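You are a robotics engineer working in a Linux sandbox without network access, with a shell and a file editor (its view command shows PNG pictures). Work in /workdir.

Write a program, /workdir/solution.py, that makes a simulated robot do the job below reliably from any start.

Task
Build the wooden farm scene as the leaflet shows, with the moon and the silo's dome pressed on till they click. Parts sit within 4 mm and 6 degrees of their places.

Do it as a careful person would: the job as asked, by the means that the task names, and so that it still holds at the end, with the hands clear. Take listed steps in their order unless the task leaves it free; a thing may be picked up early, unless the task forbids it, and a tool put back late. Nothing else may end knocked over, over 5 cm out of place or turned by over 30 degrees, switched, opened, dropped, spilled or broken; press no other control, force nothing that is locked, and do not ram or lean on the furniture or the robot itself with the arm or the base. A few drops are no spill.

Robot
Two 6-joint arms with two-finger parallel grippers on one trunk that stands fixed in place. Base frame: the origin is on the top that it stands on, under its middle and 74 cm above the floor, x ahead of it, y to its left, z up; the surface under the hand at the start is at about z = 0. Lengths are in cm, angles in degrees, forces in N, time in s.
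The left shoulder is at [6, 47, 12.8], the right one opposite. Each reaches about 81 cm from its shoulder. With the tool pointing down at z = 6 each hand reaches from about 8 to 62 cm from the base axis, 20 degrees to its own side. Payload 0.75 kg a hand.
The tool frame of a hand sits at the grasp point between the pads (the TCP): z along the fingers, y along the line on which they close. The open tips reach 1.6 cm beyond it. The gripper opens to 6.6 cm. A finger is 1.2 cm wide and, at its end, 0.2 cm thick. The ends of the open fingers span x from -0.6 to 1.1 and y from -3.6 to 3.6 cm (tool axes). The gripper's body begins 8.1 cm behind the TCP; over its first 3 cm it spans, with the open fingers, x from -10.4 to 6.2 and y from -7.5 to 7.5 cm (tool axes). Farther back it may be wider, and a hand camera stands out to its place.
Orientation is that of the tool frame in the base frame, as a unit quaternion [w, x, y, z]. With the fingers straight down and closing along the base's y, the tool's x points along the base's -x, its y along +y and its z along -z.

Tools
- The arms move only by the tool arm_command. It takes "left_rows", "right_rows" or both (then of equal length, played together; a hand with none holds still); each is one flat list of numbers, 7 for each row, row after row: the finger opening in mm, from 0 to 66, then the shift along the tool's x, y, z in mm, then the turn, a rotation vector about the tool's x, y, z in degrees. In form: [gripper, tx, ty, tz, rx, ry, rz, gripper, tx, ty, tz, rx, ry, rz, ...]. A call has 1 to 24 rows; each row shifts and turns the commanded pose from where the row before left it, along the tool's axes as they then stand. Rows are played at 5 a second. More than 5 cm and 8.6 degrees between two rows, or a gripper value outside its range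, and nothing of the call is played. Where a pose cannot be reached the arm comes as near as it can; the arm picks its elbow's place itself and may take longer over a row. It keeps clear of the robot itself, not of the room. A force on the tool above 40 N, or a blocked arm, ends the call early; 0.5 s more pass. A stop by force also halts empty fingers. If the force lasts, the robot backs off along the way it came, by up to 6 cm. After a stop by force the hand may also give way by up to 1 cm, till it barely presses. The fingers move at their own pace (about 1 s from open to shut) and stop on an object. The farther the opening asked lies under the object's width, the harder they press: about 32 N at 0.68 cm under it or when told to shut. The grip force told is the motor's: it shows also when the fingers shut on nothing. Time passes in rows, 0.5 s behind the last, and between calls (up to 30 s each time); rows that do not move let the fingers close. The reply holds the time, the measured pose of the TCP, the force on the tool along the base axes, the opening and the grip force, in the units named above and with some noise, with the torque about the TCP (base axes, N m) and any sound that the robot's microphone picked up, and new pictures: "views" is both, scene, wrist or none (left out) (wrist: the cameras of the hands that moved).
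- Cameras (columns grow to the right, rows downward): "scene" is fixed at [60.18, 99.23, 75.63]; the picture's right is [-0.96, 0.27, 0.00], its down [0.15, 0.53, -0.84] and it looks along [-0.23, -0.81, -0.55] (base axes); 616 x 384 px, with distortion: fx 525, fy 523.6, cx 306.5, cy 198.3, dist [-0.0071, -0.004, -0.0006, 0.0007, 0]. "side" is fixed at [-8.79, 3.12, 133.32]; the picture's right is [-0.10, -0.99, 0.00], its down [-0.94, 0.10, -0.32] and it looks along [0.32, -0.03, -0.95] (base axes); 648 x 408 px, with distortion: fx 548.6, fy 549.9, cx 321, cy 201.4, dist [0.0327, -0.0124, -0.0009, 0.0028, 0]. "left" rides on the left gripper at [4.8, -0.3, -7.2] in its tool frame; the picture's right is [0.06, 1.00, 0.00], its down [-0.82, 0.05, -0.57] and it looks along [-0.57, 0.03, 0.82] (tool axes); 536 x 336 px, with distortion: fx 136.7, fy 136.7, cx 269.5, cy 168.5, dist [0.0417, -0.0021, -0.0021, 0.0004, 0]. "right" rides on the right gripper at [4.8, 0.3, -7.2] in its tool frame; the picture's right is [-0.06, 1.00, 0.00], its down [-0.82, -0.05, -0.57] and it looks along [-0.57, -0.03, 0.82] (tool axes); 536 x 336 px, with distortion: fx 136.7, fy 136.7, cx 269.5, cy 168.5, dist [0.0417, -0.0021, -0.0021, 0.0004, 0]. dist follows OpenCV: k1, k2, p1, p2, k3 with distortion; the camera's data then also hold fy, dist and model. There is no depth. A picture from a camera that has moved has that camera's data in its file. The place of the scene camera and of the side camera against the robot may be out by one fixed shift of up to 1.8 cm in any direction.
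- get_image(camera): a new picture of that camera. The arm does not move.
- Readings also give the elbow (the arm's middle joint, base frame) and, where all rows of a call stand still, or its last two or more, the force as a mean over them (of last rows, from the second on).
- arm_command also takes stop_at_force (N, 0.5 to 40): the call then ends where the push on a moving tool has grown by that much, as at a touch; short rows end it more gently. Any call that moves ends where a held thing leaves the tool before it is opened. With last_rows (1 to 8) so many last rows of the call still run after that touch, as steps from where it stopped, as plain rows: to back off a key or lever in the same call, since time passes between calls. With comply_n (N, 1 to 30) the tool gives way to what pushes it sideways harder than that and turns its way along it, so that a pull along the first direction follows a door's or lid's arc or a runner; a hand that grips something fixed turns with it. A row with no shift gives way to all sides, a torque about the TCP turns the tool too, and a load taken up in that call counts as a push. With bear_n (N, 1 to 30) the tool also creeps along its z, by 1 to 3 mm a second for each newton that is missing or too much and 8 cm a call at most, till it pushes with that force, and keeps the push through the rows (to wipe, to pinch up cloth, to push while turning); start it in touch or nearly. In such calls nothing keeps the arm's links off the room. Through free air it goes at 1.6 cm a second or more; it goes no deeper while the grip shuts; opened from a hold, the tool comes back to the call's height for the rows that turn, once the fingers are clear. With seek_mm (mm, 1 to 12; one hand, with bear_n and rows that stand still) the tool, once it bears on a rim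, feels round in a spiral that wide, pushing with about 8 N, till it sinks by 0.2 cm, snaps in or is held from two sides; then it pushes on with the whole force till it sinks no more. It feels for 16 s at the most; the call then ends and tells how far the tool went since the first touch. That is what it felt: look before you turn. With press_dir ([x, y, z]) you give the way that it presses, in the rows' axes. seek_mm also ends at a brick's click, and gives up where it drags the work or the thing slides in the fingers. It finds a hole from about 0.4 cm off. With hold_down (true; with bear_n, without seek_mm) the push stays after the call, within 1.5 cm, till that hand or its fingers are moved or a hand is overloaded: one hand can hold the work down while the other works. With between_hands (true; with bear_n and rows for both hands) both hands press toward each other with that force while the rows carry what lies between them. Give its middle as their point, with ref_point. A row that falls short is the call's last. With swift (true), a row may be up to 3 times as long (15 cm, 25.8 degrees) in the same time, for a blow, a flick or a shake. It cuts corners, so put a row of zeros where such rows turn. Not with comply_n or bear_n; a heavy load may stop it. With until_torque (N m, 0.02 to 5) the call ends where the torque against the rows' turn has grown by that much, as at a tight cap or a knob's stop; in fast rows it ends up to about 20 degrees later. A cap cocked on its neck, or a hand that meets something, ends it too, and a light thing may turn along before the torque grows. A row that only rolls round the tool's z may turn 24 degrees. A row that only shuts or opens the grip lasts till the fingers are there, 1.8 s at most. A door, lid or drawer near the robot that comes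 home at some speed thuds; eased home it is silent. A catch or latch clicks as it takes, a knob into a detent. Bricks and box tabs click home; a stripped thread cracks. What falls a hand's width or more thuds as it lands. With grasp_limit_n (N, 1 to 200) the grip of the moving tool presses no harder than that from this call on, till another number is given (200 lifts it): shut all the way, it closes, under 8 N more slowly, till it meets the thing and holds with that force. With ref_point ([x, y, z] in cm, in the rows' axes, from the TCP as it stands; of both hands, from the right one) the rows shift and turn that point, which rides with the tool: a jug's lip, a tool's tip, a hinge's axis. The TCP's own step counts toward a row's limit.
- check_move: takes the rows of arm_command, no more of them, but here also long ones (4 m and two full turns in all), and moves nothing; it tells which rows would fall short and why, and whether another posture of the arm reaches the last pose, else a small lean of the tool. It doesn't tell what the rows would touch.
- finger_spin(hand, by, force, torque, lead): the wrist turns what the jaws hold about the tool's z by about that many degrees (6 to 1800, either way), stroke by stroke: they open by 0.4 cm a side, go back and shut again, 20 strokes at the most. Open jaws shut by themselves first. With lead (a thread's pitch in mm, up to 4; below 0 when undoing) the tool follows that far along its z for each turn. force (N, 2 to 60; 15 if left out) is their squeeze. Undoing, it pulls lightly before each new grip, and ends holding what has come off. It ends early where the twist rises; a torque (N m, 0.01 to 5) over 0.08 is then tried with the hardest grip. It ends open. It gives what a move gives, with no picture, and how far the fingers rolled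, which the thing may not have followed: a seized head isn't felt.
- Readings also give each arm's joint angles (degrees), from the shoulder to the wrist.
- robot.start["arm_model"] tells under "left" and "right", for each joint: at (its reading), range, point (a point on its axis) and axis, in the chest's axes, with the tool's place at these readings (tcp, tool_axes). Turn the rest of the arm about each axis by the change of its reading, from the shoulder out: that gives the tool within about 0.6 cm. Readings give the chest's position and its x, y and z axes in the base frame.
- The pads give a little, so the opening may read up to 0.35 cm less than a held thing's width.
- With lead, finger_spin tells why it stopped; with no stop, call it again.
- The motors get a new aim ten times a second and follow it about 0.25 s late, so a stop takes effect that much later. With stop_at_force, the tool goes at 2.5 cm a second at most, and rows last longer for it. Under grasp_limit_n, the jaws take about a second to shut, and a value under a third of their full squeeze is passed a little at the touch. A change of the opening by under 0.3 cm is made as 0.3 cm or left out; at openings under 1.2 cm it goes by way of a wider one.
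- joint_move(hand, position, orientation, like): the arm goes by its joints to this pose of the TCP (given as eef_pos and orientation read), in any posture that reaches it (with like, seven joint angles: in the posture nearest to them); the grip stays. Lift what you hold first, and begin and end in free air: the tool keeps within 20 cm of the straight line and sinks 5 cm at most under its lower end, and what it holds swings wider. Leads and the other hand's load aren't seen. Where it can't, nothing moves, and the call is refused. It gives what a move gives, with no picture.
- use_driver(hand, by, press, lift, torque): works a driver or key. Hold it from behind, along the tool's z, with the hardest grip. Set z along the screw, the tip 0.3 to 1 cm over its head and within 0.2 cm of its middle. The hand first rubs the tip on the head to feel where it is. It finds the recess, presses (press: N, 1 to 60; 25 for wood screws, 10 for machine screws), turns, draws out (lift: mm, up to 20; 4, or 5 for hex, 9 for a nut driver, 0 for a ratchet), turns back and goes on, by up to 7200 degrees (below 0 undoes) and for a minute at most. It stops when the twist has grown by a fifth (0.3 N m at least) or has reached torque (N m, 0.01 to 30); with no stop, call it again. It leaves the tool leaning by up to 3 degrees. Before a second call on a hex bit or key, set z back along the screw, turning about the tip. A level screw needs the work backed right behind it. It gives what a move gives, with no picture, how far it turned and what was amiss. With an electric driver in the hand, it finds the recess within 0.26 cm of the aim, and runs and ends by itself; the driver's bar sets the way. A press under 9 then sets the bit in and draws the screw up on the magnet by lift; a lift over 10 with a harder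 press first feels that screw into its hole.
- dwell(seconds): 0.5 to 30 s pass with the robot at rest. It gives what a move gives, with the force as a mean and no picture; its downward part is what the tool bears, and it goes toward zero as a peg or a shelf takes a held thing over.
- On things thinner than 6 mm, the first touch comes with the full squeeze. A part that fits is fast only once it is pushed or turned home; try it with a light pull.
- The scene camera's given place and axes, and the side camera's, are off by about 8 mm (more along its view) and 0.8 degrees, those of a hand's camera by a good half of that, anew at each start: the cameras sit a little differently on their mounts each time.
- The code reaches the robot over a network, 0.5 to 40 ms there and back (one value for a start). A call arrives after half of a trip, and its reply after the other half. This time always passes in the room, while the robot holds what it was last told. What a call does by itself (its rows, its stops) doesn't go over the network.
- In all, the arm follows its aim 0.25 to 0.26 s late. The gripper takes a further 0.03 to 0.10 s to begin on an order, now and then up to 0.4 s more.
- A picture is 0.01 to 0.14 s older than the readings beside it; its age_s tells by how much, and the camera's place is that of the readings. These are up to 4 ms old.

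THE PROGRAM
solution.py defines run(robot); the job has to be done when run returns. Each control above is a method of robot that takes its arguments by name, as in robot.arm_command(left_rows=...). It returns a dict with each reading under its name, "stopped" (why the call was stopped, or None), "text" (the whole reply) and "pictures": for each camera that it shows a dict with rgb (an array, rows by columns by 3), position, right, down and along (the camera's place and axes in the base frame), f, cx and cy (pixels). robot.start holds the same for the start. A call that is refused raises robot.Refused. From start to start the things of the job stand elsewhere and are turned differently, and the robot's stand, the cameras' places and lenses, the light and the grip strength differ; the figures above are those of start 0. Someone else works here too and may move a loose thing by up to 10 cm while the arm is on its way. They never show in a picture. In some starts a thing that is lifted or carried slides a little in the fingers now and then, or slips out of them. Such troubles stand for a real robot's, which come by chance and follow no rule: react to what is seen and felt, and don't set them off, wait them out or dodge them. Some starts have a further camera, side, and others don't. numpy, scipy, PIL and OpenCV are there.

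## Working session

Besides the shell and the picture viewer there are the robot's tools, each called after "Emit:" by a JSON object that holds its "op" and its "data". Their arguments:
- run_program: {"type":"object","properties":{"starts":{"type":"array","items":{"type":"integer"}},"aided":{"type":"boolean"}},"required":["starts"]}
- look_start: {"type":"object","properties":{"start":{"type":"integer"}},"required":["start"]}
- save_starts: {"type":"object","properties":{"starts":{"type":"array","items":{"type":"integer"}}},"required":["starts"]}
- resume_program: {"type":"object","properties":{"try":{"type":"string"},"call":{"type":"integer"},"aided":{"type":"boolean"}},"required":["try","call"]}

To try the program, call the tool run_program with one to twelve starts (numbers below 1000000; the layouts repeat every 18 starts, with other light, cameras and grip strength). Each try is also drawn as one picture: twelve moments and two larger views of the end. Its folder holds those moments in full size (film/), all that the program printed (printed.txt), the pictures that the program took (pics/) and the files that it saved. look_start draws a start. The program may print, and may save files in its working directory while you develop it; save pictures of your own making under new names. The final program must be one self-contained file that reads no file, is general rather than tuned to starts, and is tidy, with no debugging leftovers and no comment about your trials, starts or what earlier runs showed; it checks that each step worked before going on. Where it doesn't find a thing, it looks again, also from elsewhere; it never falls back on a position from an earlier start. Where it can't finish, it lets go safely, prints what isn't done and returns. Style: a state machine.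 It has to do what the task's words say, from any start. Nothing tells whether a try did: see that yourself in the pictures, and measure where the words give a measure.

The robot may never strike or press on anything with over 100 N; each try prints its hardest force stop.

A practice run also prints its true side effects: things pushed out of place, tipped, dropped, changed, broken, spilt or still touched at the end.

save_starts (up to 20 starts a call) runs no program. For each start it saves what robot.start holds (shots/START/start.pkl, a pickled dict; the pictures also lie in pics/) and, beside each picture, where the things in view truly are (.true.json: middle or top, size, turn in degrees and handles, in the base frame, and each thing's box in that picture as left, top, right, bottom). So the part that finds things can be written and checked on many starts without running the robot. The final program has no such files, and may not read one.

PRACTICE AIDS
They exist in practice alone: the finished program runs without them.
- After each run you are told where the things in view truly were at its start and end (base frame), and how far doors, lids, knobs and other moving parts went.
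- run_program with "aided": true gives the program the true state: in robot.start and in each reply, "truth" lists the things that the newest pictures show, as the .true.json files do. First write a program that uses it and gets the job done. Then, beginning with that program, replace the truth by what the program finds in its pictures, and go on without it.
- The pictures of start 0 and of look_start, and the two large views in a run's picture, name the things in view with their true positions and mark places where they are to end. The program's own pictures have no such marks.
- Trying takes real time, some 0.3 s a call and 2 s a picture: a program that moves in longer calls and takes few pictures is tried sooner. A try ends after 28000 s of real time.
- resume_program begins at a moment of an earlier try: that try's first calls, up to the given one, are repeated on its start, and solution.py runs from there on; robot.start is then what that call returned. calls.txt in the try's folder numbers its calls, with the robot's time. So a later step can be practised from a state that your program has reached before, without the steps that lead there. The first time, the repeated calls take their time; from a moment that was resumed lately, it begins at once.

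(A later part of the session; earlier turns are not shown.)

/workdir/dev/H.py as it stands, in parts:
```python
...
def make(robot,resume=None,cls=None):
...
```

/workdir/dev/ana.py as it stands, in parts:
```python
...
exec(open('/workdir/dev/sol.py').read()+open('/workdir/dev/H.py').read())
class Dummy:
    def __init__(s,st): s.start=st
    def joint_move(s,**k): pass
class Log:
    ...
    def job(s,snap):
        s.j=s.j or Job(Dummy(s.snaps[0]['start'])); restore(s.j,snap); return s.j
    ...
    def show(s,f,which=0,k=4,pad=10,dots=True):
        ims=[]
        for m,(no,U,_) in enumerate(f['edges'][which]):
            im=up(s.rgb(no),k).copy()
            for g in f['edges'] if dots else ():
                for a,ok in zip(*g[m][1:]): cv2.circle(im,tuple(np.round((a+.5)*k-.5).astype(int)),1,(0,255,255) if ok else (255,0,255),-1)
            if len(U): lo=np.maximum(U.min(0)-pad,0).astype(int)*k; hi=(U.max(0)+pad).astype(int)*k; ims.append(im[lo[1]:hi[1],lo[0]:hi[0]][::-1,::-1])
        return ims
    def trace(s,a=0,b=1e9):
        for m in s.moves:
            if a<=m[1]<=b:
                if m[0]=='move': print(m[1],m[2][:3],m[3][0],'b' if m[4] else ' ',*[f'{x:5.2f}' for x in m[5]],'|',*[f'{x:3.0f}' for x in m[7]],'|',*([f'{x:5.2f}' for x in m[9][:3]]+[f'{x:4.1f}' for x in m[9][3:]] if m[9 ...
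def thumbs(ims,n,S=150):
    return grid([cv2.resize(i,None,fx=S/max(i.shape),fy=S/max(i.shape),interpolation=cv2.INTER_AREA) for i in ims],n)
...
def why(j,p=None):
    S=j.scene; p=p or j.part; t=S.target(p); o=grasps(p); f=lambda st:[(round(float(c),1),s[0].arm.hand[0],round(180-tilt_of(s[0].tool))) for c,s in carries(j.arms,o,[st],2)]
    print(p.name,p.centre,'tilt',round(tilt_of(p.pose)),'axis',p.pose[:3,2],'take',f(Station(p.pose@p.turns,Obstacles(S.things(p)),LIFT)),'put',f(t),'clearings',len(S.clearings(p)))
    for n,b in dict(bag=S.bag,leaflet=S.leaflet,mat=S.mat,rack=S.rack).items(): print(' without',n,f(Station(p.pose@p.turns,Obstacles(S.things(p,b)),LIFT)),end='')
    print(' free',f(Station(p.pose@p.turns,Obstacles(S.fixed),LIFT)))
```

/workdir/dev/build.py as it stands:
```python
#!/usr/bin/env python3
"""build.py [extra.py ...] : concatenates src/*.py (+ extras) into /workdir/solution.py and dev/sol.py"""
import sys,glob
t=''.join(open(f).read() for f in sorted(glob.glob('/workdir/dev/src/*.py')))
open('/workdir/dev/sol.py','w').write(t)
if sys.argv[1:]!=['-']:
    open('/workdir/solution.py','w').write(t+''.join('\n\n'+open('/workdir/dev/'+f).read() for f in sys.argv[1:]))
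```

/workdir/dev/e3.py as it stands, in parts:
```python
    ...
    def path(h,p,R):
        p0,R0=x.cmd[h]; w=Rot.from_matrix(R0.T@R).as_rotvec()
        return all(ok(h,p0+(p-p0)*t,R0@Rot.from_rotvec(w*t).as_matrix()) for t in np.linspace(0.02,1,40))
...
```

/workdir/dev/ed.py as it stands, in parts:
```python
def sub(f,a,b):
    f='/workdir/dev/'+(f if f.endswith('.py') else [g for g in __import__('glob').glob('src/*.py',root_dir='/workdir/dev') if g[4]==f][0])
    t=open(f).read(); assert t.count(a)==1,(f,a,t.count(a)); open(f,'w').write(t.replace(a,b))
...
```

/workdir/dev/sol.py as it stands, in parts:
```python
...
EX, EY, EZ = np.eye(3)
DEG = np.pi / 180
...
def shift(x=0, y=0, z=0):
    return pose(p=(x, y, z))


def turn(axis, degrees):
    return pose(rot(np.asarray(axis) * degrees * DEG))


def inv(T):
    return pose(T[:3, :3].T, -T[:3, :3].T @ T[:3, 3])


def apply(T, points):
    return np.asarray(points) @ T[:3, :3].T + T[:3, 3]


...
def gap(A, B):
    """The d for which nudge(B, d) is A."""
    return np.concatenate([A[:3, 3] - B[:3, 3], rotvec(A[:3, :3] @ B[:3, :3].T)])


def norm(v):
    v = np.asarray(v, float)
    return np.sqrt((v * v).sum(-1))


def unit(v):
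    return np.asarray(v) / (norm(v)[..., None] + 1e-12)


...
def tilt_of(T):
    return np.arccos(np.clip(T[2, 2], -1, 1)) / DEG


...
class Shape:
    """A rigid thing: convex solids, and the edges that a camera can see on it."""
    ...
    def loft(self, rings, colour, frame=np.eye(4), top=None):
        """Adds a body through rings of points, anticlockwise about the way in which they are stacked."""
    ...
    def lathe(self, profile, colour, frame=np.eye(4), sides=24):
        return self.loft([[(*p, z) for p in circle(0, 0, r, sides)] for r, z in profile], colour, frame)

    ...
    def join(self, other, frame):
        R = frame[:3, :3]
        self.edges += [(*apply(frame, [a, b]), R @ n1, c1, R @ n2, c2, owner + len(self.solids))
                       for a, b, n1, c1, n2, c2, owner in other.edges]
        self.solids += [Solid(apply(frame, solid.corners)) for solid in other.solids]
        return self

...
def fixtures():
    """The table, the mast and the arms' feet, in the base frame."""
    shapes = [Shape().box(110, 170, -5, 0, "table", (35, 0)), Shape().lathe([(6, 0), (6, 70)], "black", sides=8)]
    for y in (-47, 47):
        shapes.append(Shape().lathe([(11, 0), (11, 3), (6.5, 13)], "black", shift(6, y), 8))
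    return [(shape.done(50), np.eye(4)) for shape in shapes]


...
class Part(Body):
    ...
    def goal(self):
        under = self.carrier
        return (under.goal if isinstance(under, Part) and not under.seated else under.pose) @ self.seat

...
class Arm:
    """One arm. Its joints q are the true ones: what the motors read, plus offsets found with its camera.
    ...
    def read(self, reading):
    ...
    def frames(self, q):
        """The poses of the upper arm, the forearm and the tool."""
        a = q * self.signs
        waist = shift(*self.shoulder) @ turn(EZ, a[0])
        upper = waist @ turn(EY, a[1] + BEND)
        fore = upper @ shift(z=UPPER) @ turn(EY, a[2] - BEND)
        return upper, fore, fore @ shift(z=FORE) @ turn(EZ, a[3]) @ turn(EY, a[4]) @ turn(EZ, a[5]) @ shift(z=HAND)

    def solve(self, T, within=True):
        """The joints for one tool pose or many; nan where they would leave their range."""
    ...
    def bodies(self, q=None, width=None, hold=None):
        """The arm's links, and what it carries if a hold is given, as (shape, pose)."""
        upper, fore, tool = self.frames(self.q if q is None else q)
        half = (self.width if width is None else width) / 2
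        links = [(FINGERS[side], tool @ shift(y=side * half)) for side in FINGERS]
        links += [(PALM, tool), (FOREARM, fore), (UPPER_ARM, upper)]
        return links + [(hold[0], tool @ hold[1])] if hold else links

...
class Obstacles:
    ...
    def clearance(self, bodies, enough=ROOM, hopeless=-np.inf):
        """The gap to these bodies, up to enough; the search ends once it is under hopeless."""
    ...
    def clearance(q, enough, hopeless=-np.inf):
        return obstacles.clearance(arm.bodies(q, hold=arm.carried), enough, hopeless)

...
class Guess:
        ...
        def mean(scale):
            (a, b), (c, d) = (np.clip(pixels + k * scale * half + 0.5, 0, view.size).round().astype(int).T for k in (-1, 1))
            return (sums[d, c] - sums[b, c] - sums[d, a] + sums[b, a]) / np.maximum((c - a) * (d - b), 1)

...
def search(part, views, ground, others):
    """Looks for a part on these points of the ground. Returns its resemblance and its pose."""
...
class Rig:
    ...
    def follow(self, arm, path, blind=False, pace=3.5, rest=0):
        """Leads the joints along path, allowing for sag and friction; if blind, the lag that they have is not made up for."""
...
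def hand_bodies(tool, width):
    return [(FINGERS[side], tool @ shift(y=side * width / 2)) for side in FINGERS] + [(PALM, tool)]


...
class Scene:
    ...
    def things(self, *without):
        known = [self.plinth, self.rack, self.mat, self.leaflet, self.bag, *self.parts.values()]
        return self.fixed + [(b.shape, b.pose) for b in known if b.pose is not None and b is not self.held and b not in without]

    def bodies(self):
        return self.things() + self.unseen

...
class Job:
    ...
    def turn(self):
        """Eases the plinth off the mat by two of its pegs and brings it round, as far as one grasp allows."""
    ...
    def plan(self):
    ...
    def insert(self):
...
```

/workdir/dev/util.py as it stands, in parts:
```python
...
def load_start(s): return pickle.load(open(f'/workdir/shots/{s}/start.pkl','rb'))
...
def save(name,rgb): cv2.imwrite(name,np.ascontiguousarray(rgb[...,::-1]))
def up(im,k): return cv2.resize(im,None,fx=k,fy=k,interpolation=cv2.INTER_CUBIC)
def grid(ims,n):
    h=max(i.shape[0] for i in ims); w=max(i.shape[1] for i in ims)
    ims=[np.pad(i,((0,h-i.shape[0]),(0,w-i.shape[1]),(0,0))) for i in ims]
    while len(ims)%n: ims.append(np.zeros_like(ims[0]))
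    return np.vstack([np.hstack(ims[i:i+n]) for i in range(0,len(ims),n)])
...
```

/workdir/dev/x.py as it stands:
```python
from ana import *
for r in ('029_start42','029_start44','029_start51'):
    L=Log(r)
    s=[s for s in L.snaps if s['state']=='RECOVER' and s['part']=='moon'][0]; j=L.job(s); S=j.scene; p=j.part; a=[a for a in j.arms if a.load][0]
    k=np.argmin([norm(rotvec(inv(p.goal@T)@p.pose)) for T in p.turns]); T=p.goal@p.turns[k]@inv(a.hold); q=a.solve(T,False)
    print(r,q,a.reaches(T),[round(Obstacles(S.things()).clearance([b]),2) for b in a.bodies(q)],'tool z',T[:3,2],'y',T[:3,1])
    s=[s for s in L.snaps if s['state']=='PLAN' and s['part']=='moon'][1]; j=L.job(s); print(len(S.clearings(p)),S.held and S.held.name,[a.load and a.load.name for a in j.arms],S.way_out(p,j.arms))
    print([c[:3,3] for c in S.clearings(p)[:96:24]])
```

```bash
cd /workdir/dev && python3 - <<'EOF'
from ed import *
sub('ana.py',"class Dummy:\n","class Dummy:\n    Refused=OSError\n")
EOF
python3 x.py | sed 's/np.float64//g'
```

```text
029_start42 [  70.09   47.16   85.27 -118.23   84.69  121.21] True [(-0.2), (-0.16), (1.28), (1.62), 2.5] tool z [0.96 0.06 0.29] y [ 0.01  0.96 -0.27]
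288 moon [None, 'moon'] None
[array([ 24., -34.,   0.]), array([ 15., -28.,   0.]), array([ 12., -19.,   0.]), array([ 27., -43.,   0.])]
029_start44 [  70.29   46.93   83.74 -115.91   83.05  119.47] True [(-0.22), (-0.18), (1.7), (2.49), 2.5] tool z [0.97 0.05 0.25] y [ 0.02  0.96 -0.26]
288 moon [None, 'moon'] None
[array([ 18., -28.,   0.]), array([  9., -25.,   0.]), array([ 24., -43.,   0.]), array([18., -7.,  0.])]
029_start51 [  75.95   46.01   94.04 -113.72  100.7   107.26] True [(-0.26), (-0.27), (-0.25), (-0.35), 2.5] tool z [ 0.92 -0.04  0.4 ] y [ 0.25  0.83 -0.5 ]
288 moon [None, 'moon'] None
[array([ 27., -25.,   0.]), array([ 18., -31.,   0.]), array([ 24., -43.,   0.]), array([  6., -28.,   0.])]
```

```bash
cd /workdir/dev && cat > p1.py <<'EOF'
def run(robot):
    j=make(robot); rig=j.rig; a=rig.arms['right']; R=np.random.default_rng(1); out=[]
    T0=shift(20,-30,14)@turn(EZ,50)@turn(EY,180); rig.follow(a,[a.solve(T0)],rest=2)
    while len(out)<260:
        az=R.uniform(0,100); r=R.uniform(11,17); p=np.array([6+r*np.cos(az*DEG),-47+r*np.sin(az*DEG),R.uniform(1.5,5)])
        d=R.uniform(0,360); T=shift(*p)@turn(EZ,d)@turn(EY,180-R.uniform(0,45))@turn(EZ,R.uniform(0,360))
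        S=shift(7*np.cos(az*DEG),7*np.sin(az*DEG),3)@T
        if np.isnan(a.solve(T)).any() or np.isnan(a.solve(S)).any() or abs(a.solve(S)[5])>140: continue
        P=[a.frames(a.aim)[-1],S,T]; rows=[]
        for A,B in zip(P,P[1:]):
            s=gap(inv(A)@B,np.eye(4)); rows+=[66,*(10*s[:3]),*(s[3:]/DEG)]
        out.append((T,robot.check_move(right_rows=[float(x) for x in rows])['text']))
    pickle.dump(out,open('probe.pkl','wb'))
EOF
python3 build.py H.py p1.py
```

```text
(no output)
```

Emit:
{"op": "run_program", "data": {"starts": [48], "aided": true}}

```text
start 48: the program ran to its end; ended at 15 s after 263 calls; force stops 0; side effects: none; picture: runs/030_start48/film.png
truly, at the start (base frame, cm): farm plinth middle [35.0, -2.0, 2.5], turned -90.0 degrees; night sky panel middle [51.6, 25.0, 8.4], turned -90.0 degrees; wide hill middle [44.5, 25.0, 5.3], turned -90.0 degrees; dark green hill middle [38.0, 31.5, 3.7], turned -90.0 degrees; ploughed hill middle [38.0, 18.5, 3.4], turned -90.0 degrees; picket fence middle [31.5, 31.0, 2.6], turned -90.0 degrees; picket fence middle [31.5, 20.0, 2.6], turned -90.0 degrees; wooden cow middle [25.0, 25.4, 3.0], turned -90.0 degrees; tall fir middle [48.6, 0.7, 5.0], turned 174.0 degrees; short fir middle [55.9, -32.6, 3.4], turned -163.0 degrees; short fir middle [45.8, -29.5, 4.0], turned 87.0 degrees; autumn tree middle [41.8, -24.1, 3.3], turned -9.0 degrees; wooden barn middle [33.8, -22.4, 2.8], turned 162.0 degrees; barn roof middle [32.6, -30.2, 2.1], turned -3.0 degrees; wooden house middle [49.6, -40.8, 3.0], turned 114.0 degrees; house roof middle [18.3, -26.4, 1.8], turned 140.0 degrees
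truly, at the end (base frame, cm): farm plinth middle [35.0, -2.0, 2.5], turned -90.0 degrees; night sky panel middle [51.6, 25.0, 8.4], turned -90.0 degrees; wide hill middle [44.5, 25.0, 5.3], turned -90.0 degrees; dark green hill middle [38.0, 31.5, 3.7], turned -90.0 degrees; ploughed hill middle [38.0, 18.5, 3.4], turned -90.0 degrees; picket fence middle [31.5, 31.0, 2.6], turned -90.0 degrees; picket fence middle [31.5, 20.0, 2.6], turned -90.0 degrees; wooden cow middle [25.0, 25.4, 3.0], turned -90.0 degrees; tall fir middle [48.6, 0.7, 5.0], turned 174.0 degrees; short fir middle [55.9, -32.6, 3.4], turned -163.0 degrees; short fir middle [45.8, -29.5, 4.0], turned 87.0 degrees; autumn tree middle [41.8, -24.1, 3.3], turned -9.0 degrees; wooden barn middle [33.8, -22.4, 2.8], turned 162.0 degrees; barn roof middle [32.6, -30.2, 2.1], turned -3.0 degrees; wooden house middle [49.6, -40.8, 3.0], turned 114.0 degrees; house roof middle [18.3, -26.4, 1.8], turned 140.0 degrees
```

```bash
cd /workdir/dev && cat > x.py <<'EOF'
from ana import *
import re
O=pickle.load(open(glob.glob('../runs/030*/probe.pkl')[0],'rb')); a=Arm('right',load_start(0))
print(Counter(re.sub(r'-?[\d.]+','N',t)[:170] for T,t in O).most_common(6))
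ob=Obstacles([fixtures()[2]])
X=[]
for T,t in O:
    if 'row 1' in t: continue
    q=a.solve(T); B=a.bodies(q,6.6); c=[ob.clearance([b],9) for b in B[:4]]; up_=Obstacles(B[4:]).clearance(B[:3],9)
    X.append((('body' in t),norm((T[:3,3]-a.shoulder)[:2]),T[2,3],min(c[:2]),c[2],c[3],up_,q[0],q[2]))
X=np.array(X); print(len(X),X[:,0].sum())
for k,n in enumerate('r z finger palm fore upper q0 q2'.split(),1): print(n,np.percentile(X[X[:,0]==1,k],[0,10,50,90,100]),np.percentile(X[X[:,0]==0,k],[0,10,50,90,100]))
EOF
python3 x.py
```

```text
[("right hand would fall short: row N (row N: the arm would meet the robot's body; short by N cm and N degrees; no clear posture reaches the last pose from here)", 110), ('every row is in reach', 76), ("right hand would fall short: row N (row N: the arm would meet the robot's body; short by N cm and N degrees; no clear posture reaches the last pose from here; it does wit", 66), ('right hand would fall short: row N, N (row N: joint N at its end (N is at the shoulder); short by N cm and N degrees; another posture of the arm reaches the last pose)', 5), ('right hand would fall short: row N, N (row N: joint N at its end (N is at the shoulder); short by N cm and N degrees; no clear posture reaches the last pose from here; it', 2), ('right hand would fall short: row N, N (row N: joint N at its end (N is at the shoulder); short by N cm and N degrees; no clear posture reaches the last pose from here)', 1)]
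252 176.0
r [11.04 11.41 13.63 16.02 16.88] [12.42 13.86 16.06 16.71 16.96]
z [1.53 1.94 3.26 4.65 4.99] [1.56 1.97 3.52 4.74 4.97]
finger [-3.58 -2.41 -0.61  1.32  9.  ] [-0.68  0.72  1.78  3.12  5.2 ]
palm [-3.91 -1.56  0.78  3.57  9.  ] [-1.01  1.54  3.9   7.06  8.68]
fore [7.09 7.77 9.   9.   9.  ] [7.12 9.   9.   9.   9.  ]
upper [6.34 8.26 9.   9.   9.  ] [8.28 9.   9.   9.   9.  ]
q0 [nan nan nan nan nan] [-31.98  13.41  52.81  88.56 118.93]
q2 [nan nan nan nan nan] [132.   136.17 145.52 154.74 159.88]
```

```bash
cd /workdir/dev && cat > x.py <<'EOF'
from ana import *
import re
from scipy.optimize import differential_evolution as de
O=pickle.load(open(glob.glob('../runs/030*/probe.pkl')[0],'rb'))
D=[]
for T,t in O:
    if 'row 1' in t: continue
    T=shift(-6,47)@T; u=unit(T[:3,3]*[1,1,0]); back=unit(7*u+3*EZ)
    m=re.search(r'short by ([\d.]+) cm and ([\d.]+)',t)
    D.append((shift(*back*float(m[1]))@T if m else T,bool(m),float(m[1]) if m else 0))
print(Counter(d[2] for d in D).most_common(14))
def pts(T,w): return np.vstack([apply(P,s.skin) for sh,P in hand_bodies(T,w) for s in sh.solids])
y=np.array([d[1] for d in D])
for w in (6.6,3):
  P=np.array([pts(d[0],w)[::3] for d in D]); r=norm(P[...,:2]); z=P[...,2]
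  def c(x):
    R,H,R2,H2,m,cx,cy=x; r=np.hypot(P[...,0]-cx,P[...,1]-cy)
    f=lambda a,b:np.hypot(a.clip(0),b.clip(0))+np.minimum(np.maximum(a,b),0)
    return np.minimum(f(r-R,z-H),f(r-R2,z-H2)).min(1)-m
  def loss(x): d=c(x); return np.abs(d[y]).clip(0,1.5).sum()+(-d[~y]).clip(0,1.5).sum()
  s=de(loss,[(7,14),(0,8),(3,12),(3,20),(0,3),(-3,3),(-3,3)],seed=0,maxiter=40,popsize=8); d=c(s.x); print(w,s.x,s.fun,np.percentile(d[y],[0,5,25,75,95,100]),np.sort(d[~y])[:5])
  az=np.array([np.arctan2(t[0][1,3],t[0][0,3])/DEG for t in D]); print([round(float(np.median(d[y&(az//12==k)])),1) for k in range(8)])
EOF
python3 x.py; python3 - <<'EOF'
import sys; sys.path.insert(0,'/workdir/dev')
from util import *
s=load_start(12); print(list(s['pictures']))
p=load_start(0)['pictures']['side']; q=s['pictures']['scene']
save('/workdir/pics/a.png',grid([up(p['rgb'][220:360,480:630],3),up(q['rgb'][60:200,330:480],3)],2))
EOF
```

```text
[(0, 76), (1.1, 11), (1.9, 9), (0.8, 7), (3.8, 7), (1.8, 7), (4.0, 6), (2.7, 6), (0.5, 6), (3.1, 5), (2.1, 5), (2.3, 5), (0.7, 4), (0.4, 4)]
6.6 [10.03  4.95  9.99  8.82  0.    1.14  0.92] 57.23425487589773 [-1.08 -0.64 -0.29  0.22  0.49  1.06] [-1.06 -0.7  -0.69 -0.63 -0.6 ]
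[0.0, -0.0, 0.1, 0.2, -0.1, -0.2, -0.3, 0.1]
3 [ 7.71  6.69 11.48  9.27  0.    0.86  0.39] 108.73594314379451 [-1.92 -1.26 -0.43  0.48  0.97  1.31] [-1.54 -1.53 -1.03 -1.02 -0.96]
[0.0, 0.3, 0.2, -0.0, 0.3, -0.2, -0.3, 0.2]
['scene', 'right', 'left', 'side']
```

View /workdir/pics/a.png

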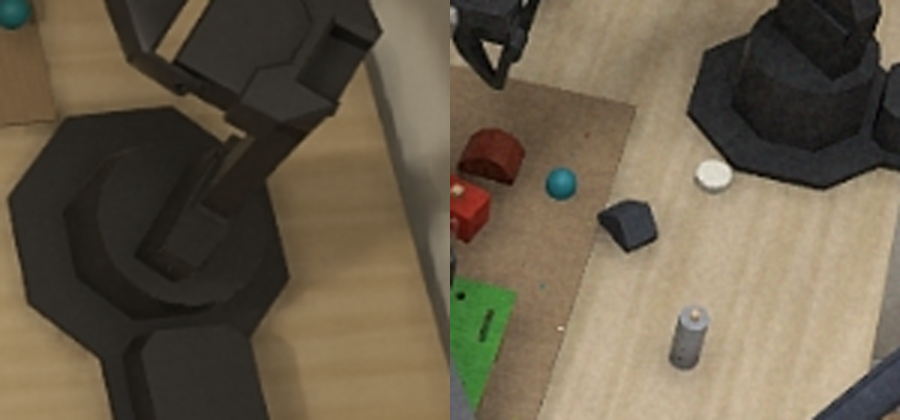

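```bash
cd /workdir/dev && python3 - <<'EOF'
t=open('x.py').read(); t=t[:t.index('for w in')]+'''
P=np.array([pts(d[0],6.6)[::2] for d in D]); own=pts(np.eye(4),6.6)[::2]
def cc(x):
    a,b,c,H,m=x; e=np.maximum(np.maximum(P[...,0]-a,P[...,1]-b),(P[...,0]+P[...,1])*.7071-c); h=P[...,2]-H
    return np.hypot(e.clip(0),h.clip(0))+np.minimum(np.maximum(e,h),0)-m
def loss(x): d=cc(x).min(1); return np.abs(d[y]).clip(0,1.5).sum()+(-d[~y]).clip(0,1.5).sum()
s=de(loss,[(7,14),(7,14),(7,15),(3,20),(0,3)],seed=0,maxiter=40,popsize=8); d=cc(s.x).min(1); print(s.x,s.fun,np.percentile(d[y],[0,5,25,75,95,100]),np.sort(d[~y])[:5])
k=cc(s.x).argmin(1); W=own[k]
for lo,hi in((1,2),(-1,1),(-4,-1),(-5.5,-4),(-7.4,-5.5),(-30,-7.4)):
    m=y&(W[:,2]>lo)&(W[:,2]<=hi); print(lo,hi,m.sum(),np.percentile(d[m],[5,50,95]) if m.any() else '')
'''
open('x.py','w').write(t)
EOF
python3 x.py | tail -7
```

```text
[10.7  10.19 11.35  8.89  0.  ] 53.09672917710109 [-0.93 -0.48 -0.2   0.24  0.75  1.07] [-0.55 -0.52 -0.51 -0.4  -0.29]
1 2 22 [-0.41  0.06  0.37]
-1 1 4 [-0.42  0.05  0.19]
-4 -1 69 [-0.52 -0.05  0.89]
-5.5 -4 68 [-0.43  0.06  0.74]
-7.4 -5.5 2 [-0.53 -0.39 -0.24]
-30 -7.4 11 [-0.68  0.22  0.7 ]
```

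```bash
cd /workdir/dev && python3 - <<'EOF'
from ed import *
S("""    for y in (-47, 47):
        shapes.append(Shape().lathe([(11, 0), (11, 3), (6.5, 13)], "black", shift(6, y), 8))
""","""    half = [(11.1, -5.5), (11.1, 5.5), (6, 10.6), (-6, 10.6)]
    for side in (-47, 47):
        shapes.append(Shape().loft([[(k * x, k * y, z) for k in (1, -1) for x, y in half] for z in (0, 9.4)], "black", shift(6, side)))
""")
S("""The table, the mast and the arms' feet, in the base frame.""","""The table, the mast and the room that the robot keeps free round the arms' feet, in the base frame.""")
EOF
python3 build.py -; cat > x.py <<'EOF'
from ana import *
print([j['range'] for j in load_start(0)['arm_model']['right']['joints']] if 'joints' in load_start(0)['arm_model']['right'] else load_start(0)['arm_model']['right'].keys())
for r in ('029_start45','029_start48'):
    L=Log(r); j=L.job([s for s in L.snaps if s['state']=='PLAN' and s['part']=='moon'][0]); why(j); t=time.time()
    try: j.plan(); print(j.take.cost,j.take.opening,j.take.arm.solve(j.take.tool),180-tilt_of(j.take.tool),time.time()-t)
    except Setback as e: print(e)
EOF
python3 x.py
```

```text
dict_keys(['at', 'range', 'point', 'axis', 'slides', 'tcp', 'tool_axes'])
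moon [ 12.18 -31.9    0.49] tilt 4 axis [-0.04 -0.06  1.  ] take [(2.9, 'r', 23), (3.2, 'r', 14)] put [(2.3, 'r', 90), (2.5, 'l', 90)] clearings 96
 without bag [(2.9, 'r', 23), (3.2, 'r', 14)] without leaflet [(2.9, 'r', 23), (3.2, 'r', 14)] without mat [(2.9, 'r', 23), (3.1, 'r', 32)] without rack [(2.9, 'r', 23), (3.2, 'r', 14)] free [(2.9, 'r', 23), (3.1, 'r', 32)]
plan right right False 6.01 105.94 5.60
3.0875434178459096 5.6 [  57.18  -11.57  149.05   10.36   54.77 -158.34] 14.482531743741248 1.0662572383880615
moon [ 11.89 -34.91   0.43] tilt 3 axis [-0.03 -0.04  1.  ] take [(3.8, 'r', 24), (4.8, 'r', 33)] put [(2.2, 'l', 90), (2.2, 'r', 90)] clearings 96
 without bag [(3.8, 'r', 24), (4.8, 'r', 33)] without leaflet [(3.8, 'r', 24), (4.8, 'r', 33)] without mat [(3.8, 'r', 24), (4.8, 'r', 33)] without rack [(3.8, 'r', 24), (4.8, 'r', 33)] free [(3.8, 'r', 24), (3.8, 'r', 33)]
plan right right True 9.86 27.00 5.60
2.561994601344246 5.6 [ 58.    -5.02 146.03   4.19  63.06   6.18] 24.28227486070304 2.8688583374023438
```

```bash
cd /workdir/dev && python3 -c "
from util import *
print(load_start(0)['arm_model']['right']['range'])"; ./w 029_start45 99 135 '^==' | awk '/^tow/{printf "%s,%s,%s ",$2,$5,$9; next}{print}'; ./w 029_start51 101 170 '^==' | awk '/^tow/{printf "%s,%s,%s ",$2,$5,$9; next}{print}';  ./w 029_start45 213 262 '^zz' | head -20
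```

```text
[[-175.0, 175.0], [-104.0, 70.0], [0.0, 0.0], [2.0, 178.0], [-175.0, 175.0], [-105.0, 126.0], [-175.0, 175.0]]
NB tow left 28 28 20
plinth 0.90 0.90 [-0.05 -0.05 -0.06 0.08 0.13 0.09]
grip 6.14 32.70 [0.02 0.07 -0.1 -0.12 0.29 -0.07]
0.38,-0.09,6.14 0.76,-0.09,6.14 1.12,-0.12,6.14 1.44,-0.22,6.14 1.66,-0.02,6.14 2.01,-0.02,6.14 2.36,-0.01,6.14 2.71,-0.05,6.14 3,-0.04,6.14 3,-0.1,6.09 plinth 0.96 0.96 [-0.32 0.44 0.03 0.12 -0.09 -6.43]
NB tow left 24 24 0
plinth 0.97 0.97 [0.03 -0.01 -0.01 -0.03 0.01 -0.]
grip 6.14 33.10 [-0.07 0.07 -0.13 0.26 -0.39 0.06]
0.34,-0.53,6.14 0.27,-0.18,6.14 0.55,-0.29,6.14 0.72,-0.48,6.14 0.70,-0.18,6.14 0.99,-0.2,6.14 1.25,-0.21,6.14 1.50,-0.2,6.14 1.76,-0.21,6.16 2.02,-0.23,6.14 2.28,-0.26,6.07 plinth 0.96 0.96 [-0.52 0.28 0.02 0.11 -0.1 -8.57]
NB tow right 28 45 10
plinth 0.98 0.98 [0.02 -0.07 0.03 -0.05 -0.08 0.03]
grip 6.16 24.80 [-0.04 -0.01 0.01 0.32 -0.14 0.05]
0.56,-0.28,6.16 0.86,-0.29,6.16 1.16,-0.3,6.16 1.46,-0.4,6.16 1.67,-0.38,6.16 1.93,-0.55,6.16 2.02,-0.67,6.16 1.99,-0.71,6.16 1.92,-1.09,6.16 1.43,-0.87,6.16 1.17,-0.48,6.12 plinth 0.98 0.98 [0.34 0.28 -0.02 0.08 0.05 -6.9]
NB tow left 39 39 0
plinth 0.95 0.95 [0.07 0.06 0. -0.06 -0.01 -0.12]
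grip 6.16 24.40 [-0.03 -0.04 0.02 -0.03 -0.06 -0.21]
0.55,0.,6.16 1.03,-0.33,6.16 1.17,-0.38,6.16 1.24,-0.55,6.16 1.15,-0.24,6.16 1.39,-0.33,6.16 1.50,-0.48,6.16 1.47,-0.46,6.16 1.46,-0.08,6.16 1.83,-0.2,6.12 plinth 0.96 0.96 [0.3 0.42 -0.03 -0. 0. -6.17]
NB tow left 36 36 0
plinth 0.95 0.95 [0.02 0.01 0. 0. 0.04 -0.08]
grip 6.16 25.30 [0.03 -0.04 0.14 0.14 0.01 -0.07]
0.65,0.03,6.16 1.19,-0.44,6.16 1.23,-0.44,6.16 1.28,-0.44,6.16 1.33,0.09,6.16 1.86,-0.6,6.16 1.70,-0.36,6.16 1.78,-0.39,6.16 1.85,-0.45,6.16 1.86,-0.47,6.16 1.88,-0.51,6.16 1.86,-0.57,6.16 1.83,-0.56,6.16 1.81,-0.55,6.16 1.82,-0.67,6.16 1.73,-0.57,6.16 1.74,-0.66,6.12 plinth 0.96 0.96 [-0.14 0.21 -0.03 0.01 -0.02 -4.43]
== RECOVER None call 213
== SURVEY None call 213
== CHOOSE None call 213
== LOCATE sky call 213
located 0.74 [-0.03 -0.1 0.08 0.29 -0.33 -0.03]
== PLAN sky call 221
plan left left False 1.35 18.00 2.80
== PICK sky call 221
again 0.77 122.46 145.00 [0.02 0.03 -0.01 0.1 0.02 0.16]
grip 0.53 32.70 [-0.1 -0.17 0.15 0.04 0.18 0.09]
== CARRY sky call 238
== INSERT sky call 242
in hand 0.77 296.50 [0.12 0. -0.15 -0.41 -0.74 -0.28]
measure 0.77 [-0.01 0.01 0.02 -0.25 0.21 -0.43] 0.94 [0.38 -1.28 0.03 0.12 -0.33 -6.29]
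pq 0.94 1286.00 0.94 1286.00
SETBACK INSERT sky the sky has shifted in the fingers 
== RECOVER sky call 246
== PLAN sky call 246
plan left left True 0.61 17.29 2.80
== SET_DOWN sky call 246
```

```bash
cd /workdir/dev && f(){ awk '/^tow/{printf "%s,%s,%s ",$2,$5,$9; next}/^(NB|STOP|plinth)/{print substr($0,1,60)}'; }; ./w 029_start45 164 190 '^==' | f; ./w 029_start51 206 252 '^==' | f; cat > x.py <<'EOF'
from ana import *
L=Log('029_start45'); j=L.job([s for s in L.snaps if s['state']=='RECOVER' and s['part']=='sky'][0]); S=j.scene; p=j.part; a=j.arms[0]
T=p.goal@inv(a.hold); q=a.solve(T,False); print(q,[round(Obstacles(S.things()).clearance([b]),2) for b in a.bodies(q)],S.askew)
EOF
python3 x.py
```

```text
NB tow left 18 18 0
plinth 0.97 0.97 [-0.03 -0.03 0.01 0.01 -0.05 0.08]
0.19,-0.26,6.14 0.39,-0.26,6.14 0.58,-0.29,6.14 0.76,-0.3,6.14 0.93,-0.43,6.14 1.00,-0.43,6.14 1.08,-0.43,6.14 1.15,-0.35,6.12 STOPPED 185 stopped in row 3 (left hand): the held thing lef
NB tow left 17 17 0
plinth 0.96 0.96 [-0.59 0.55 0.02 0.11 -0.15 -1.67]
NB tow left 17 17 0
plinth 0.96 0.96 [0.02 -0. 0. 0.01 0.01 -0.05]
0.58,-0.08,6.14 1.03,-0.38,6.14 1.18,-0.42,6.14 1.30,-0.5,6.14 1.33,-0.59,6.14 1.30,-0.59,6.14 1.27,-0.58,6.14 1.24,-0.26,6.14 1.53,-0.24,6.14 1.87,-0.46,6.14 STOPPED 213 stopped in row 3 (left hand): the held thing lef
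NB tow left 17 17 0
plinth 0.96 0.96 [0. -0.06 0.01 0.02 0.03 -0.03]
0.66,-0.09,6.16 1.13,-0.42,6.16 1.27,-0.44,6.16 1.40,-0.57,6.16 1.40,-0.58,6.16 1.41,-0.58,6.16 1.41,-0.58,6.16 1.41,-0.31,6.16 1.69,-0.56,6.16 STOPPED 228 stopped in row 3 (left hand): the held thing lef
NB tow left 15 15 0
plinth 0.95 0.95 [-0.5 -0.48 -0.03 0.05 0.02 0.63]
0.75,0.04,6.16 1.38,-0.17,6.16 1.82,-0.46,6.16 2.00,-0.6,6.16 2.03,-0.73,6.16 1.91,-0.73,6.16 1.78,-0.72,6.16 1.67,-0.49,6.16 1.78,-0.67,6.12 STOPPED 252 stopped in row 3 (left hand): the held thing lef
[ 54.33  55.64  14.32  13.    98.44 -46.56] [2.5, 2.5, 2.5, 2.5, 2.5] 12.936574964755323
```

```bash
cd /workdir/dev && ./w 029_start46 810 857 '^pq' 110 | awk '!/^press/||(n++%4==0)'; ./w 029_start46 885 967 '^pq\|^press\|^in h' 110 | grep -v '^==' ; ./w 029_start48 830 864 '^pq' 110 | awk '!/^press/||(n++%4==0)' | tail -13
```

```text
== CARRY dome call 827
== INSERT dome call 832
in hand 0.83 60.00 [-0.03 0.01 0.03 0.04 -3.76 0.02]
measure 0.79 [0.05 0.02 -0.07 0.05 -0.68 0.06] 0.76 [0.01 0.05 -0.04 -0.22 0.12 -0.13]
hop [-0. 0.01 0.09] [-0.05 0.01 0.11]
in hand 0.70 57.00 [-0.13 -0.01 0.08 0.09 4.9 0.]
measure 0.65 [0.13 0.02 -0.08 -0.1 -4.22 -0.] 0.75 [0. 0.01 -0.01 -0.13 -0.07 -0.11]
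hop [-0.06 -0.02 0.18] [-0.24 -0.11 -0.6]
== PRESS dome call 856
press [-0.35 -0.15 0.06] [-0.26 -0.12 -0.93] [3.4 10.5 14.4]
press [-0.32 -0.1 -0.69] [-0.46 -0.19 -1.78] [0.7 2.1 15.5]
SETBACK PRESS dome the dome does not click 
SETBACK PRESS dome the dome does not click 
located 0.86 [-0.2 -0.12 0.74 -0.13 -0.96 0.27]
measure 0.83 [-0.03 0.08 0.15 -0.18 -1.2 0.23] 0.58 [-0.02 -0.06 0.05 0.1 0.09 -0.18]
plan left left False 2.07 9.67 5.10
again 0.82 35.20 46.00 [-0. 0.02 -0.04 -0.23 0.11 0.28]
grip 2.79 30.10 [0.13 0.1 0.03 -0.11 0.31 0.02]
measure 0.75 [0.02 -0.03 -0.02 0.12 -0.66 -0.02] 0.68 [-0.05 -0.04 0.02 -0.06 -0.32 0.13]
hop [-0.01 -0.05 0.21] [-0.21 -0. -0.]
measure 0.76 [0.07 -0.01 -0.05 0.02 -2.79 -0.05] 0.78 [0.04 -0. -0. -0.04 -0.03 0.01]
hop [0. -0.02 0.14] [-0.09 0.02 -0.03]
measure 0.70 [0.11 -0.03 -0.11 0.11 -2.54 -0.05] 0.82 [-0.01 0. 0.02 0.03 0.02 0.12]
hop [0.03 -0.07 0.02] [0.01 0.09 -0.6]
NB snap at -2.60
== CARRY dome call 845
== INSERT dome call 850
in hand 0.72 72.00 [-0.09 -0.01 -0.01 0.05 0.77 0.]
measure 0.72 [0.13 -0.01 -0.08 0.1 -3.31 0.] 0.74 [-0. 0.02 -0.02 -0.06 0.01 0.37]
hop [0.04 -0.01 0.21] [0.02 -0.09 -0.57]
== PRESS dome call 864
press [-0.05 -0.14 0.14] [-0.07 -0.11 -1.01] [5.2 10.4 7.6]
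press [-0.02 -0. -0.68] [-0.41 -0.04 -1.79] [-2.9 -6.4 11.]
SETBACK PRESS dome the dome does not click 
```

```bash
cd /workdir/dev && cat > x.py <<'EOF'
from ana import *
ims=[]
for r,a,b in (('029_start46',832,885),('029_start48',850,893)):
    L=Log(r)
    for f in L.fits:
        if a<=f['calls']<=b and f['by']=='measure' and len(f['poses'])==3: ims+=L.show(f,0,5,16); print(r,f['calls'])
save('/workdir/pics/a.png',thumbs(ims,4,260)); L.trace(854,872)
EOF
python3 x.py
```

```text
029_start46 837
029_start46 847
029_start46 875
029_start48 855
029_start48 883
856 INS r    0.01 -0.10 -0.18 |   9  17   1 |  0.02 -0.11  1.63 -0.1 -0.4  0.3
857 INS r   -0.09  0.05 -0.08 |   8  16   1 | -0.10  0.05  1.23  0.2  0.3 -0.2
858 INS r    0.01 -0.00 -0.04 |   8  14   3 | -0.02  0.01  1.01  0.1  0.3 -0.2
859 INS r    0.05 -0.01 -0.00 |   8  15   2 |  0.04 -0.01  0.91  0.1  0.4 -0.3
860 INS r b  0.00 -0.07 -0.23 |   6  10   1 |  0.04 -0.08  0.64  0.1  0.4 -0.3
861 INS r b  0.00 -0.02 -0.20 |   7  13   1 |  0.04 -0.03  0.39  0.1  0.4 -0.3
862 INS r b  0.02 -0.04 -0.17 |   8  16   3 |  0.06 -0.06  0.14 -0.0  0.5 -0.3
863 INS r b  0.01 -0.04 -0.39 |   8  15   3 |  0.04 -0.06  0.14 -0.1  0.5 -0.3
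864 INS r b -0.01 -0.06 -0.60 |   7  13   5 |  0.02 -0.09  0.13 -0.4  0.7 -0.2
865 PRE r b -0.07 -0.11 -1.01 |   5  10   8 | -0.05 -0.14  0.14 -0.6  1.0 -0.2
866 PRE r b -0.19 -0.11 -1.27 |   1   3  14 | -0.14 -0.10  0.00 -0.7  1.2 -0.2
867 PRE r b -0.33 -0.13 -1.54 |   2   3  14 | -0.18 -0.13 -0.12 -1.0  1.3 -0.2
868 PRE r b -0.41 -0.11 -1.89 |   2   3  17 | -0.12 -0.09 -0.18 -0.8  1.1 -0.3
869 PRE r b -0.41 -0.04 -1.79 |  -3  -6  11 | -0.02 -0.00 -0.68 -0.3  0.7 -0.4
870 PRE r b -0.49 -0.11 -2.01 |   2   1  18 | -0.07 -0.14 -0.86 -0.5  0.7 -0.5
871 REC r b  0.01  0.02 -0.36 |   2   3  -5 | -0.07 -0.12 -0.50 -0.8  0.8 -0.7
872 REC r b  0.01  0.01 -0.33 |   1   2  -5 | -0.07 -0.13 -0.23 -0.8  0.8 -0.8
```

View /workdir/pics/a.png

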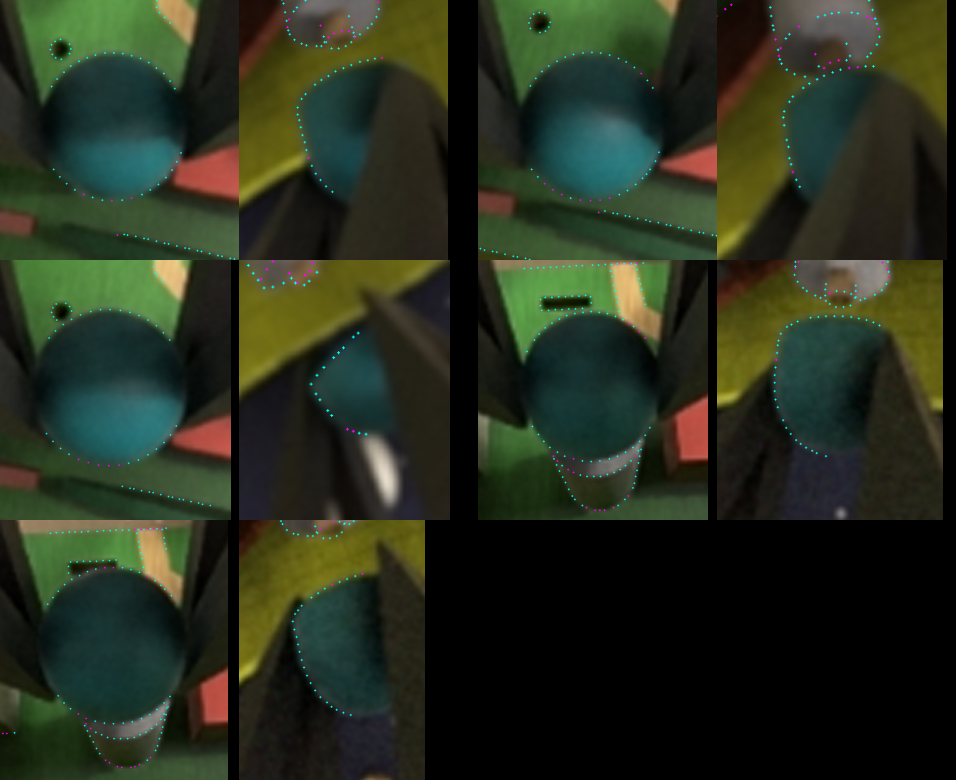

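```bash
cd /workdir/dev && cat > hs.py <<'EOF'
"""hs.py RUN.. : where parts went home, per part"""
import sys,glob,re,numpy as np,collections
np.set_printoptions(suppress=True,precision=2,linewidth=200)
H=collections.defaultdict(list)
for d in sum((sorted(glob.glob(f'/workdir/runs/{r}*')) for r in sys.argv[1:]),[]):
    hops=[]
    for l in open(d+'/notes.txt'):
        w=l.replace('[',' ').replace(']',' ').split()
        if not w: continue
        if w[0]=='==': part=' '.join(w[2:-4])
        if w[0]=='hop': hops.append([float(x) for x in w[1:]])
        if w[0]=='CHECK' and hops: H[part].append((len(hops),*hops[-1][:2],*(hops[-1][3:5] if len(hops[-1])>4 else (0,0)),*map(float,w[2:5]))); hops=[]
for p,v in H.items():
    v=np.array(v); print(f'{p:14}',*v[:,0].astype(int),'| spot',v[:,1:3].mean(0),'home',v[:,3:5].mean(0),v[:,3:5].std(0),'chk',v[:,5:].mean(0))
EOF
python3 hs.py 025 026 029; ./w 029_start48 1150 1380 '^pq\|^in h\|^meas' | grep -A40 'INSERT barn roof' | head -25 | tr '\n' ' '; echo; ./w 029_start49 1250 1480 '^pq\|^in h\|^meas\|^final' | grep -A40 'INSERT right fence' | head -18 | tr '\n' ' '
```

```text
sky            2 2 2 1 1 1 1 1 1 2 1 3 | spot [-0.04  0.01] home [0.06 0.14] [0.06 0.13] chk [ 0.03  0.05 -0.11]
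wide hill      1 2 4 1 1 1 2 1 1 | spot [-0.01 -0.02] home [0.05 0.27] [0.19 0.15] chk [ 0.02  0.05 -0.16]
ploughed hill  1 1 1 2 1 1 2 1 1 | spot [-0.01 -0.01] home [-0.05  0.08] [0.02 0.04] chk [-0.    0.06 -0.05]
green hill     1 1 1 1 6 | spot [-0.02 -0.02] home [0.05 0.12] [0.04 0.04] chk [-0.01  0.05 -0.17]
silo           1 1 1 8 1 4 2 1 | spot [0.02 0.01] home [-0.02  0.06] [0.03 0.03] chk [0.01 0.   0.  ]
barn           2 6 2 1 1 4 1 | spot [ 0.03 -0.02] home [-0.04  0.06] [0.04 0.03] chk [ 0.    0.03 -0.05]
dome           2 1 1 1 2 6 1 | spot [ 0.   -0.01] home [-0.09 -0.04] [0.06 0.07] chk [ 0.04 -0.03 -0.06]
barn roof      1 26 2 1 10 23 2 | spot [ 0.05 -0.02] home [-0.01  0.01] [0.03 0.04] chk [ 0.03 -0.03  0.05]
tall fir       1 1 1 1 1 3 1 1 | spot [ 0.01 -0.01] home [-0.09  0.14] [0.04 0.05] chk [ 0.03  0.02 -0.09]
left fir       1 1 3 1 1 1 1 2 1 | spot [ 0.03 -0.01] home [-0.02  0.04] [0.07 0.05] chk [ 0.03  0.01 -0.19]
right fir      1 2 1 1 4 1 1 | spot [ 0.   -0.02] home [-0.05  0.03] [0.06 0.03] chk [-0.01 -0.04 -0.18]
autumn tree    1 2 1 1 2 1 2 | spot [ 0.03 -0.01] home [-0.02  0.04] [0.06 0.03] chk [ 0.   -0.01 -0.19]
cow            1 25 1 1 1 1 5 2 | spot [-0.02 -0.05] home [ 0.09 -0.  ] [0.06 0.03] chk [ 0.04  0.03 -0.15]
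moon           1 7 1 2 1 6 4 | spot [-0.01 -0.03] home [0. 0.] [0. 0.] chk [ 0.01 -0.07  0.05]
house          2 2 2 2 3 2 3 | spot [0.04 0.  ] home [-0.02  0.04] [0.03 0.04] chk [ 0.01  0.03 -0.03]
house roof     2 3 1 1 1 2 3 | spot [ 0.03 -0.02] home [-0.04  0.01] [0.03 0.02] chk [ 0.02 -0.02  0.06]
left fence     1 1 1 1 1 1 | spot [-0.01 -0.01] home [0.06 0.02] [0.02 0.02] chk [ 0.14 -0.03 -0.09]
right fence    1 1 2 10 3 14 | spot [-0.06 -0.01] home [0.01 0.05] [0.05 0.03] chk [-0.01  0.01 -0.11]
== INSERT barn roof call 1172 hop [0.04 0. 0.15] [-0.03 0.03 -0.75] == RELEASE barn roof call 1189 == CHECK barn roof call 1196 CHECK 0.79 [0.01 -0.05 0.04] 0.07 0.62 == CHOOSE barn roof call 1198 == LOCATE tall fir call 1198 located 0.68 [-0.01 0.1 0.09 2.33 -1.24 -0.49] == PLAN tall fir call 1209 plan right right False 3.47 63.25 3.45 == PICK tall fir call 1209 again 0.82 88.62 101.00 [-0.02 -0.02 0.02 0.13 -0.06 -0.] grip 2.13 30.90 [0. -0.03 0.14 -0.02 -0.14 0.22] == CARRY tall fir call 1226 == INSERT tall fir call 1231 hop [-0.01 0. 0.12] [-0.07 0.17 -1.28] == RELEASE tall fir call 1247 == CHECK tall fir call 1254 CHECK 0.69 [0.02 0.04 -0.06] 0.07 0.21 == CHOOSE tall fir call 1256 == LOCATE left fir call 1256 located 0.89 [0.01 0.01 0.08 -0.36 0.06 -0.59] == PLAN left fir call 1267 plan right right False 1.61 27.13 4.45 == PICK left fir call 1267 
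== INSERT right fence call 1321 hop [-0.01 -0.05 0.14] [0.07 0.03 -0.13] hop [-0.09 -0.02 0.21] [-0.05 0.05 -0.2] hop [0.04 0.01 0.02] [0.05 0.07 -0.14] hop [-0.07 -0.16 0.] [-0.01 -0.13 0.02] hop [-0.01 -0.11 0.13] [0.04 -0.07 -0.02] hop [-0. 0.14 0.23] [-0.04 0.17 0.06] hop [-0.18 -0.08 0.] [-0.13 -0.04 -0.03] hop [0.07 0.11 0.14] [0.15 0.07 0.01] hop [-0.09 0.04 0.23] [-0.01 0.05 -0.17] hop [0.07 -0.17 0.08] [0.04 -0.18 -0.] hop [0.11 -0.09 0.05] [0.16 -0.02 -0.04] hop [-0.08 0.02 0.05] [0.09 0.08 -0.09] hop [-0.15 0.1 0.16] [-0.12 0.09 -0.03] hop [-0.11 -0.02 -0.] [0.01 0.07 -1.26] == RELEASE right fence call 1452 == CHECK right fence call 1459 CHECK 0.84 [0.04 -0.01 -0.11] 0.12 0.52 
```

```bash
cd /workdir/dev && cat > hp <<'EOF'
#!/bin/bash
# hp RUN PART : hops
awk -v p="$2" '/^==/{on=($0~"(INSERT|CLAMP) "p" call")} on&&/^hop/' /workdir/runs/$1*/notes.txt | sed 's/hop//; s/  */ /g; s/\[ /[/g; s/ \]/]/g; s/0\././g; s/\] \[/>/' | tr '\n' ' '; echo
EOF
chmod +x hp; ./hp 029_start46 'barn roof'; ./hp 029_start46 'right fence'; ./hp 029_start49 'green hill'; ./hp 029_start48 cow; ./hp 029_start46 silo; ./hp 029_start46 house; ./hp 029_start48 barn; ./hp 029_start46 moon; ./hp 029_start49 moon; python3 - <<'EOF'
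from ana import *
L=Log('029_start49'); L.trace(1326,1346)
EOF
```

```text
 [.13 -.07 -.03>.03 .02 -.01]  [-. .09 .2>-.06 .12 .22]  [.05 -.02 .14>.02 -.01 -.02]  [-.06 .01 .16>-.12 .08 -.02]  [.08 -.1 -.01>.04 .01 -.2]  [-.1 -.17 -.03>-.17 -.15 -.01]  [-.02 -.06 .04>-.1 -.1 -.05]  [.05 .11 -.01>-.06 .13 -.11]  [-.09 -.08 .12>-.08 -.04 -.03]  [.06 .06 .18>-.02 .05 -.75] 
 [-.11 -.06 .01>.02 .05 -.23]  [.04 .1 .14>.1 .06 -.07]  [.01 .12 .02>.09 .08 -.01]  [.06 -.04 .09>.26 .07 .]  [-.01 -.07 .08>.03 -.03 -.01]  [-.11 .05 .14>-.03 .04 -.1]  [.1 -.12 .18>.15 -.1 .01]  [-.05 -.09 .15>-.09 .06 -.01]  [.03 -.13 .1>.19 -.05 .02]  [-.04 -.13 .2>-. . -1.22] 
 [-.03 .08 .07>.02 .19 -.2]  [-. -.02 .13>.15 .17 -.13]  [-.04 -.06 .19>.07 .13 -.2]  [-. -.06 .24>.1 .05 -.03]  [-.08 -.08 .2>-.02 .01 -.01]  [-.02 .01 -.>.02 .15 -1.31] 
 [-.06 -.02 .06>-.04 -.01 -.04]  [.01 .03 .24>-.02 .04 -.11]  [.13 .02 .11>.18 .06 .11]  [.11 . -.01>.2 .04 -.01]  [.03 -.06 .13>.11 .03 -1.01] 
 [.06 .05 -.02>.03 .09 -.07]  [-.05 -.13 .01>.04 -.04 -.04]  [-.05 -.02 .01>-.08 -.01 .01]  [.09 -.05 .11>.01 .07 -1.08] 
 [-.05 -.01 .06>-.04 .03 -.07]  [.02 -.06 .18>. .02 -.11]  [.02 .08 .18>. .02 -1.08] 
 [.01 .07 .2>-.08 .05 -.47]  [-.01 -.03 .11>-.02 .02 -.13]  [.1 .04 .18>.06 .03 -.04]  [.08 -.15 -.>-.09 .02 -1.15] 
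 [-.04 .02 .2] 2.38  [.01 -.08 .22] 2.45  [.02 .1 .12] 2.45  [-.01 .05 .21] 2.45  [.03 . .15] 2.45  [-.13 -.05 .19] 2.04 
 [-.05 .01 .17] 2.34  [.1 .02 .07] 2.47  [.03 -.01 .15] 2.47  [-.01 -.04 .18] 2.05 
1327 INS l   -0.10  0.09 -0.26 |  -7  15  -1 |  0.11  0.11  2.22  0.1 -0.3  0.0
1328 INS l   -0.02 -0.02  0.07 |   1  -1   2 | -0.01  0.02  1.58  0.0 -0.0  0.1
1329 INS l    0.02  0.04 -0.06 |   1  -2   4 |  0.04 -0.01  1.49 -0.0 -0.0  0.2
1330 INS l    0.05 -0.03  0.06 |  -0   1   2 | -0.01 -0.05  1.34 -0.0 -0.0  0.2
1331 INS l b -0.04  0.06 -0.20 |   2  -2   4 |  0.06 -0.01  1.10  0.1 -0.1  0.2
1332 INS l b -0.07  0.07 -0.39 |   1  -2   6 |  0.07  0.03  1.07  0.2 -0.2  0.2
1333 INS l b -0.03 -0.08  0.04 |   1  -2  -6 | -0.05  0.06  2.26  0.1  0.3  0.4
1336 INS l    0.13  0.18 -0.05 |   9 -18  -0 |  0.15 -0.10  2.00  0.1 -0.1  0.0
1337 INS l    0.02  0.02  0.02 |   8 -18  -0 | -0.01 -0.01  1.63 -0.1 -0.2 -0.2
1338 INS l    0.03 -0.06  0.03 |   8 -17   0 | -0.09 -0.02  1.41 -0.1 -0.2 -0.2
1339 INS l b -0.03 -0.01 -0.25 |   1  -1   4 | -0.10  0.01  1.15 -0.2 -0.1 -0.2
1340 INS l b -0.06  0.03 -0.31 |   1  -3   4 | -0.05  0.05  1.00 -0.1 -0.3 -0.1
1341 INS l b  0.01 -0.02  0.05 |   0  -2  -6 | -0.07  0.02  2.25 -0.3 -0.2  0.1
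1344 INS l   -0.19 -0.17 -0.15 |  -8  14  -2 | -0.13  0.24  2.10  0.3 -0.4  0.0
1345 INS l    0.01  0.10  0.06 |  -6  14  -2 |  0.10  0.02  1.59 -0.2  0.3 -0.0
1346 INS l    0.03  0.08 -0.02 |  -3   8   0 |  0.14  0.01  1.45 -0.1  0.2  0.1
```

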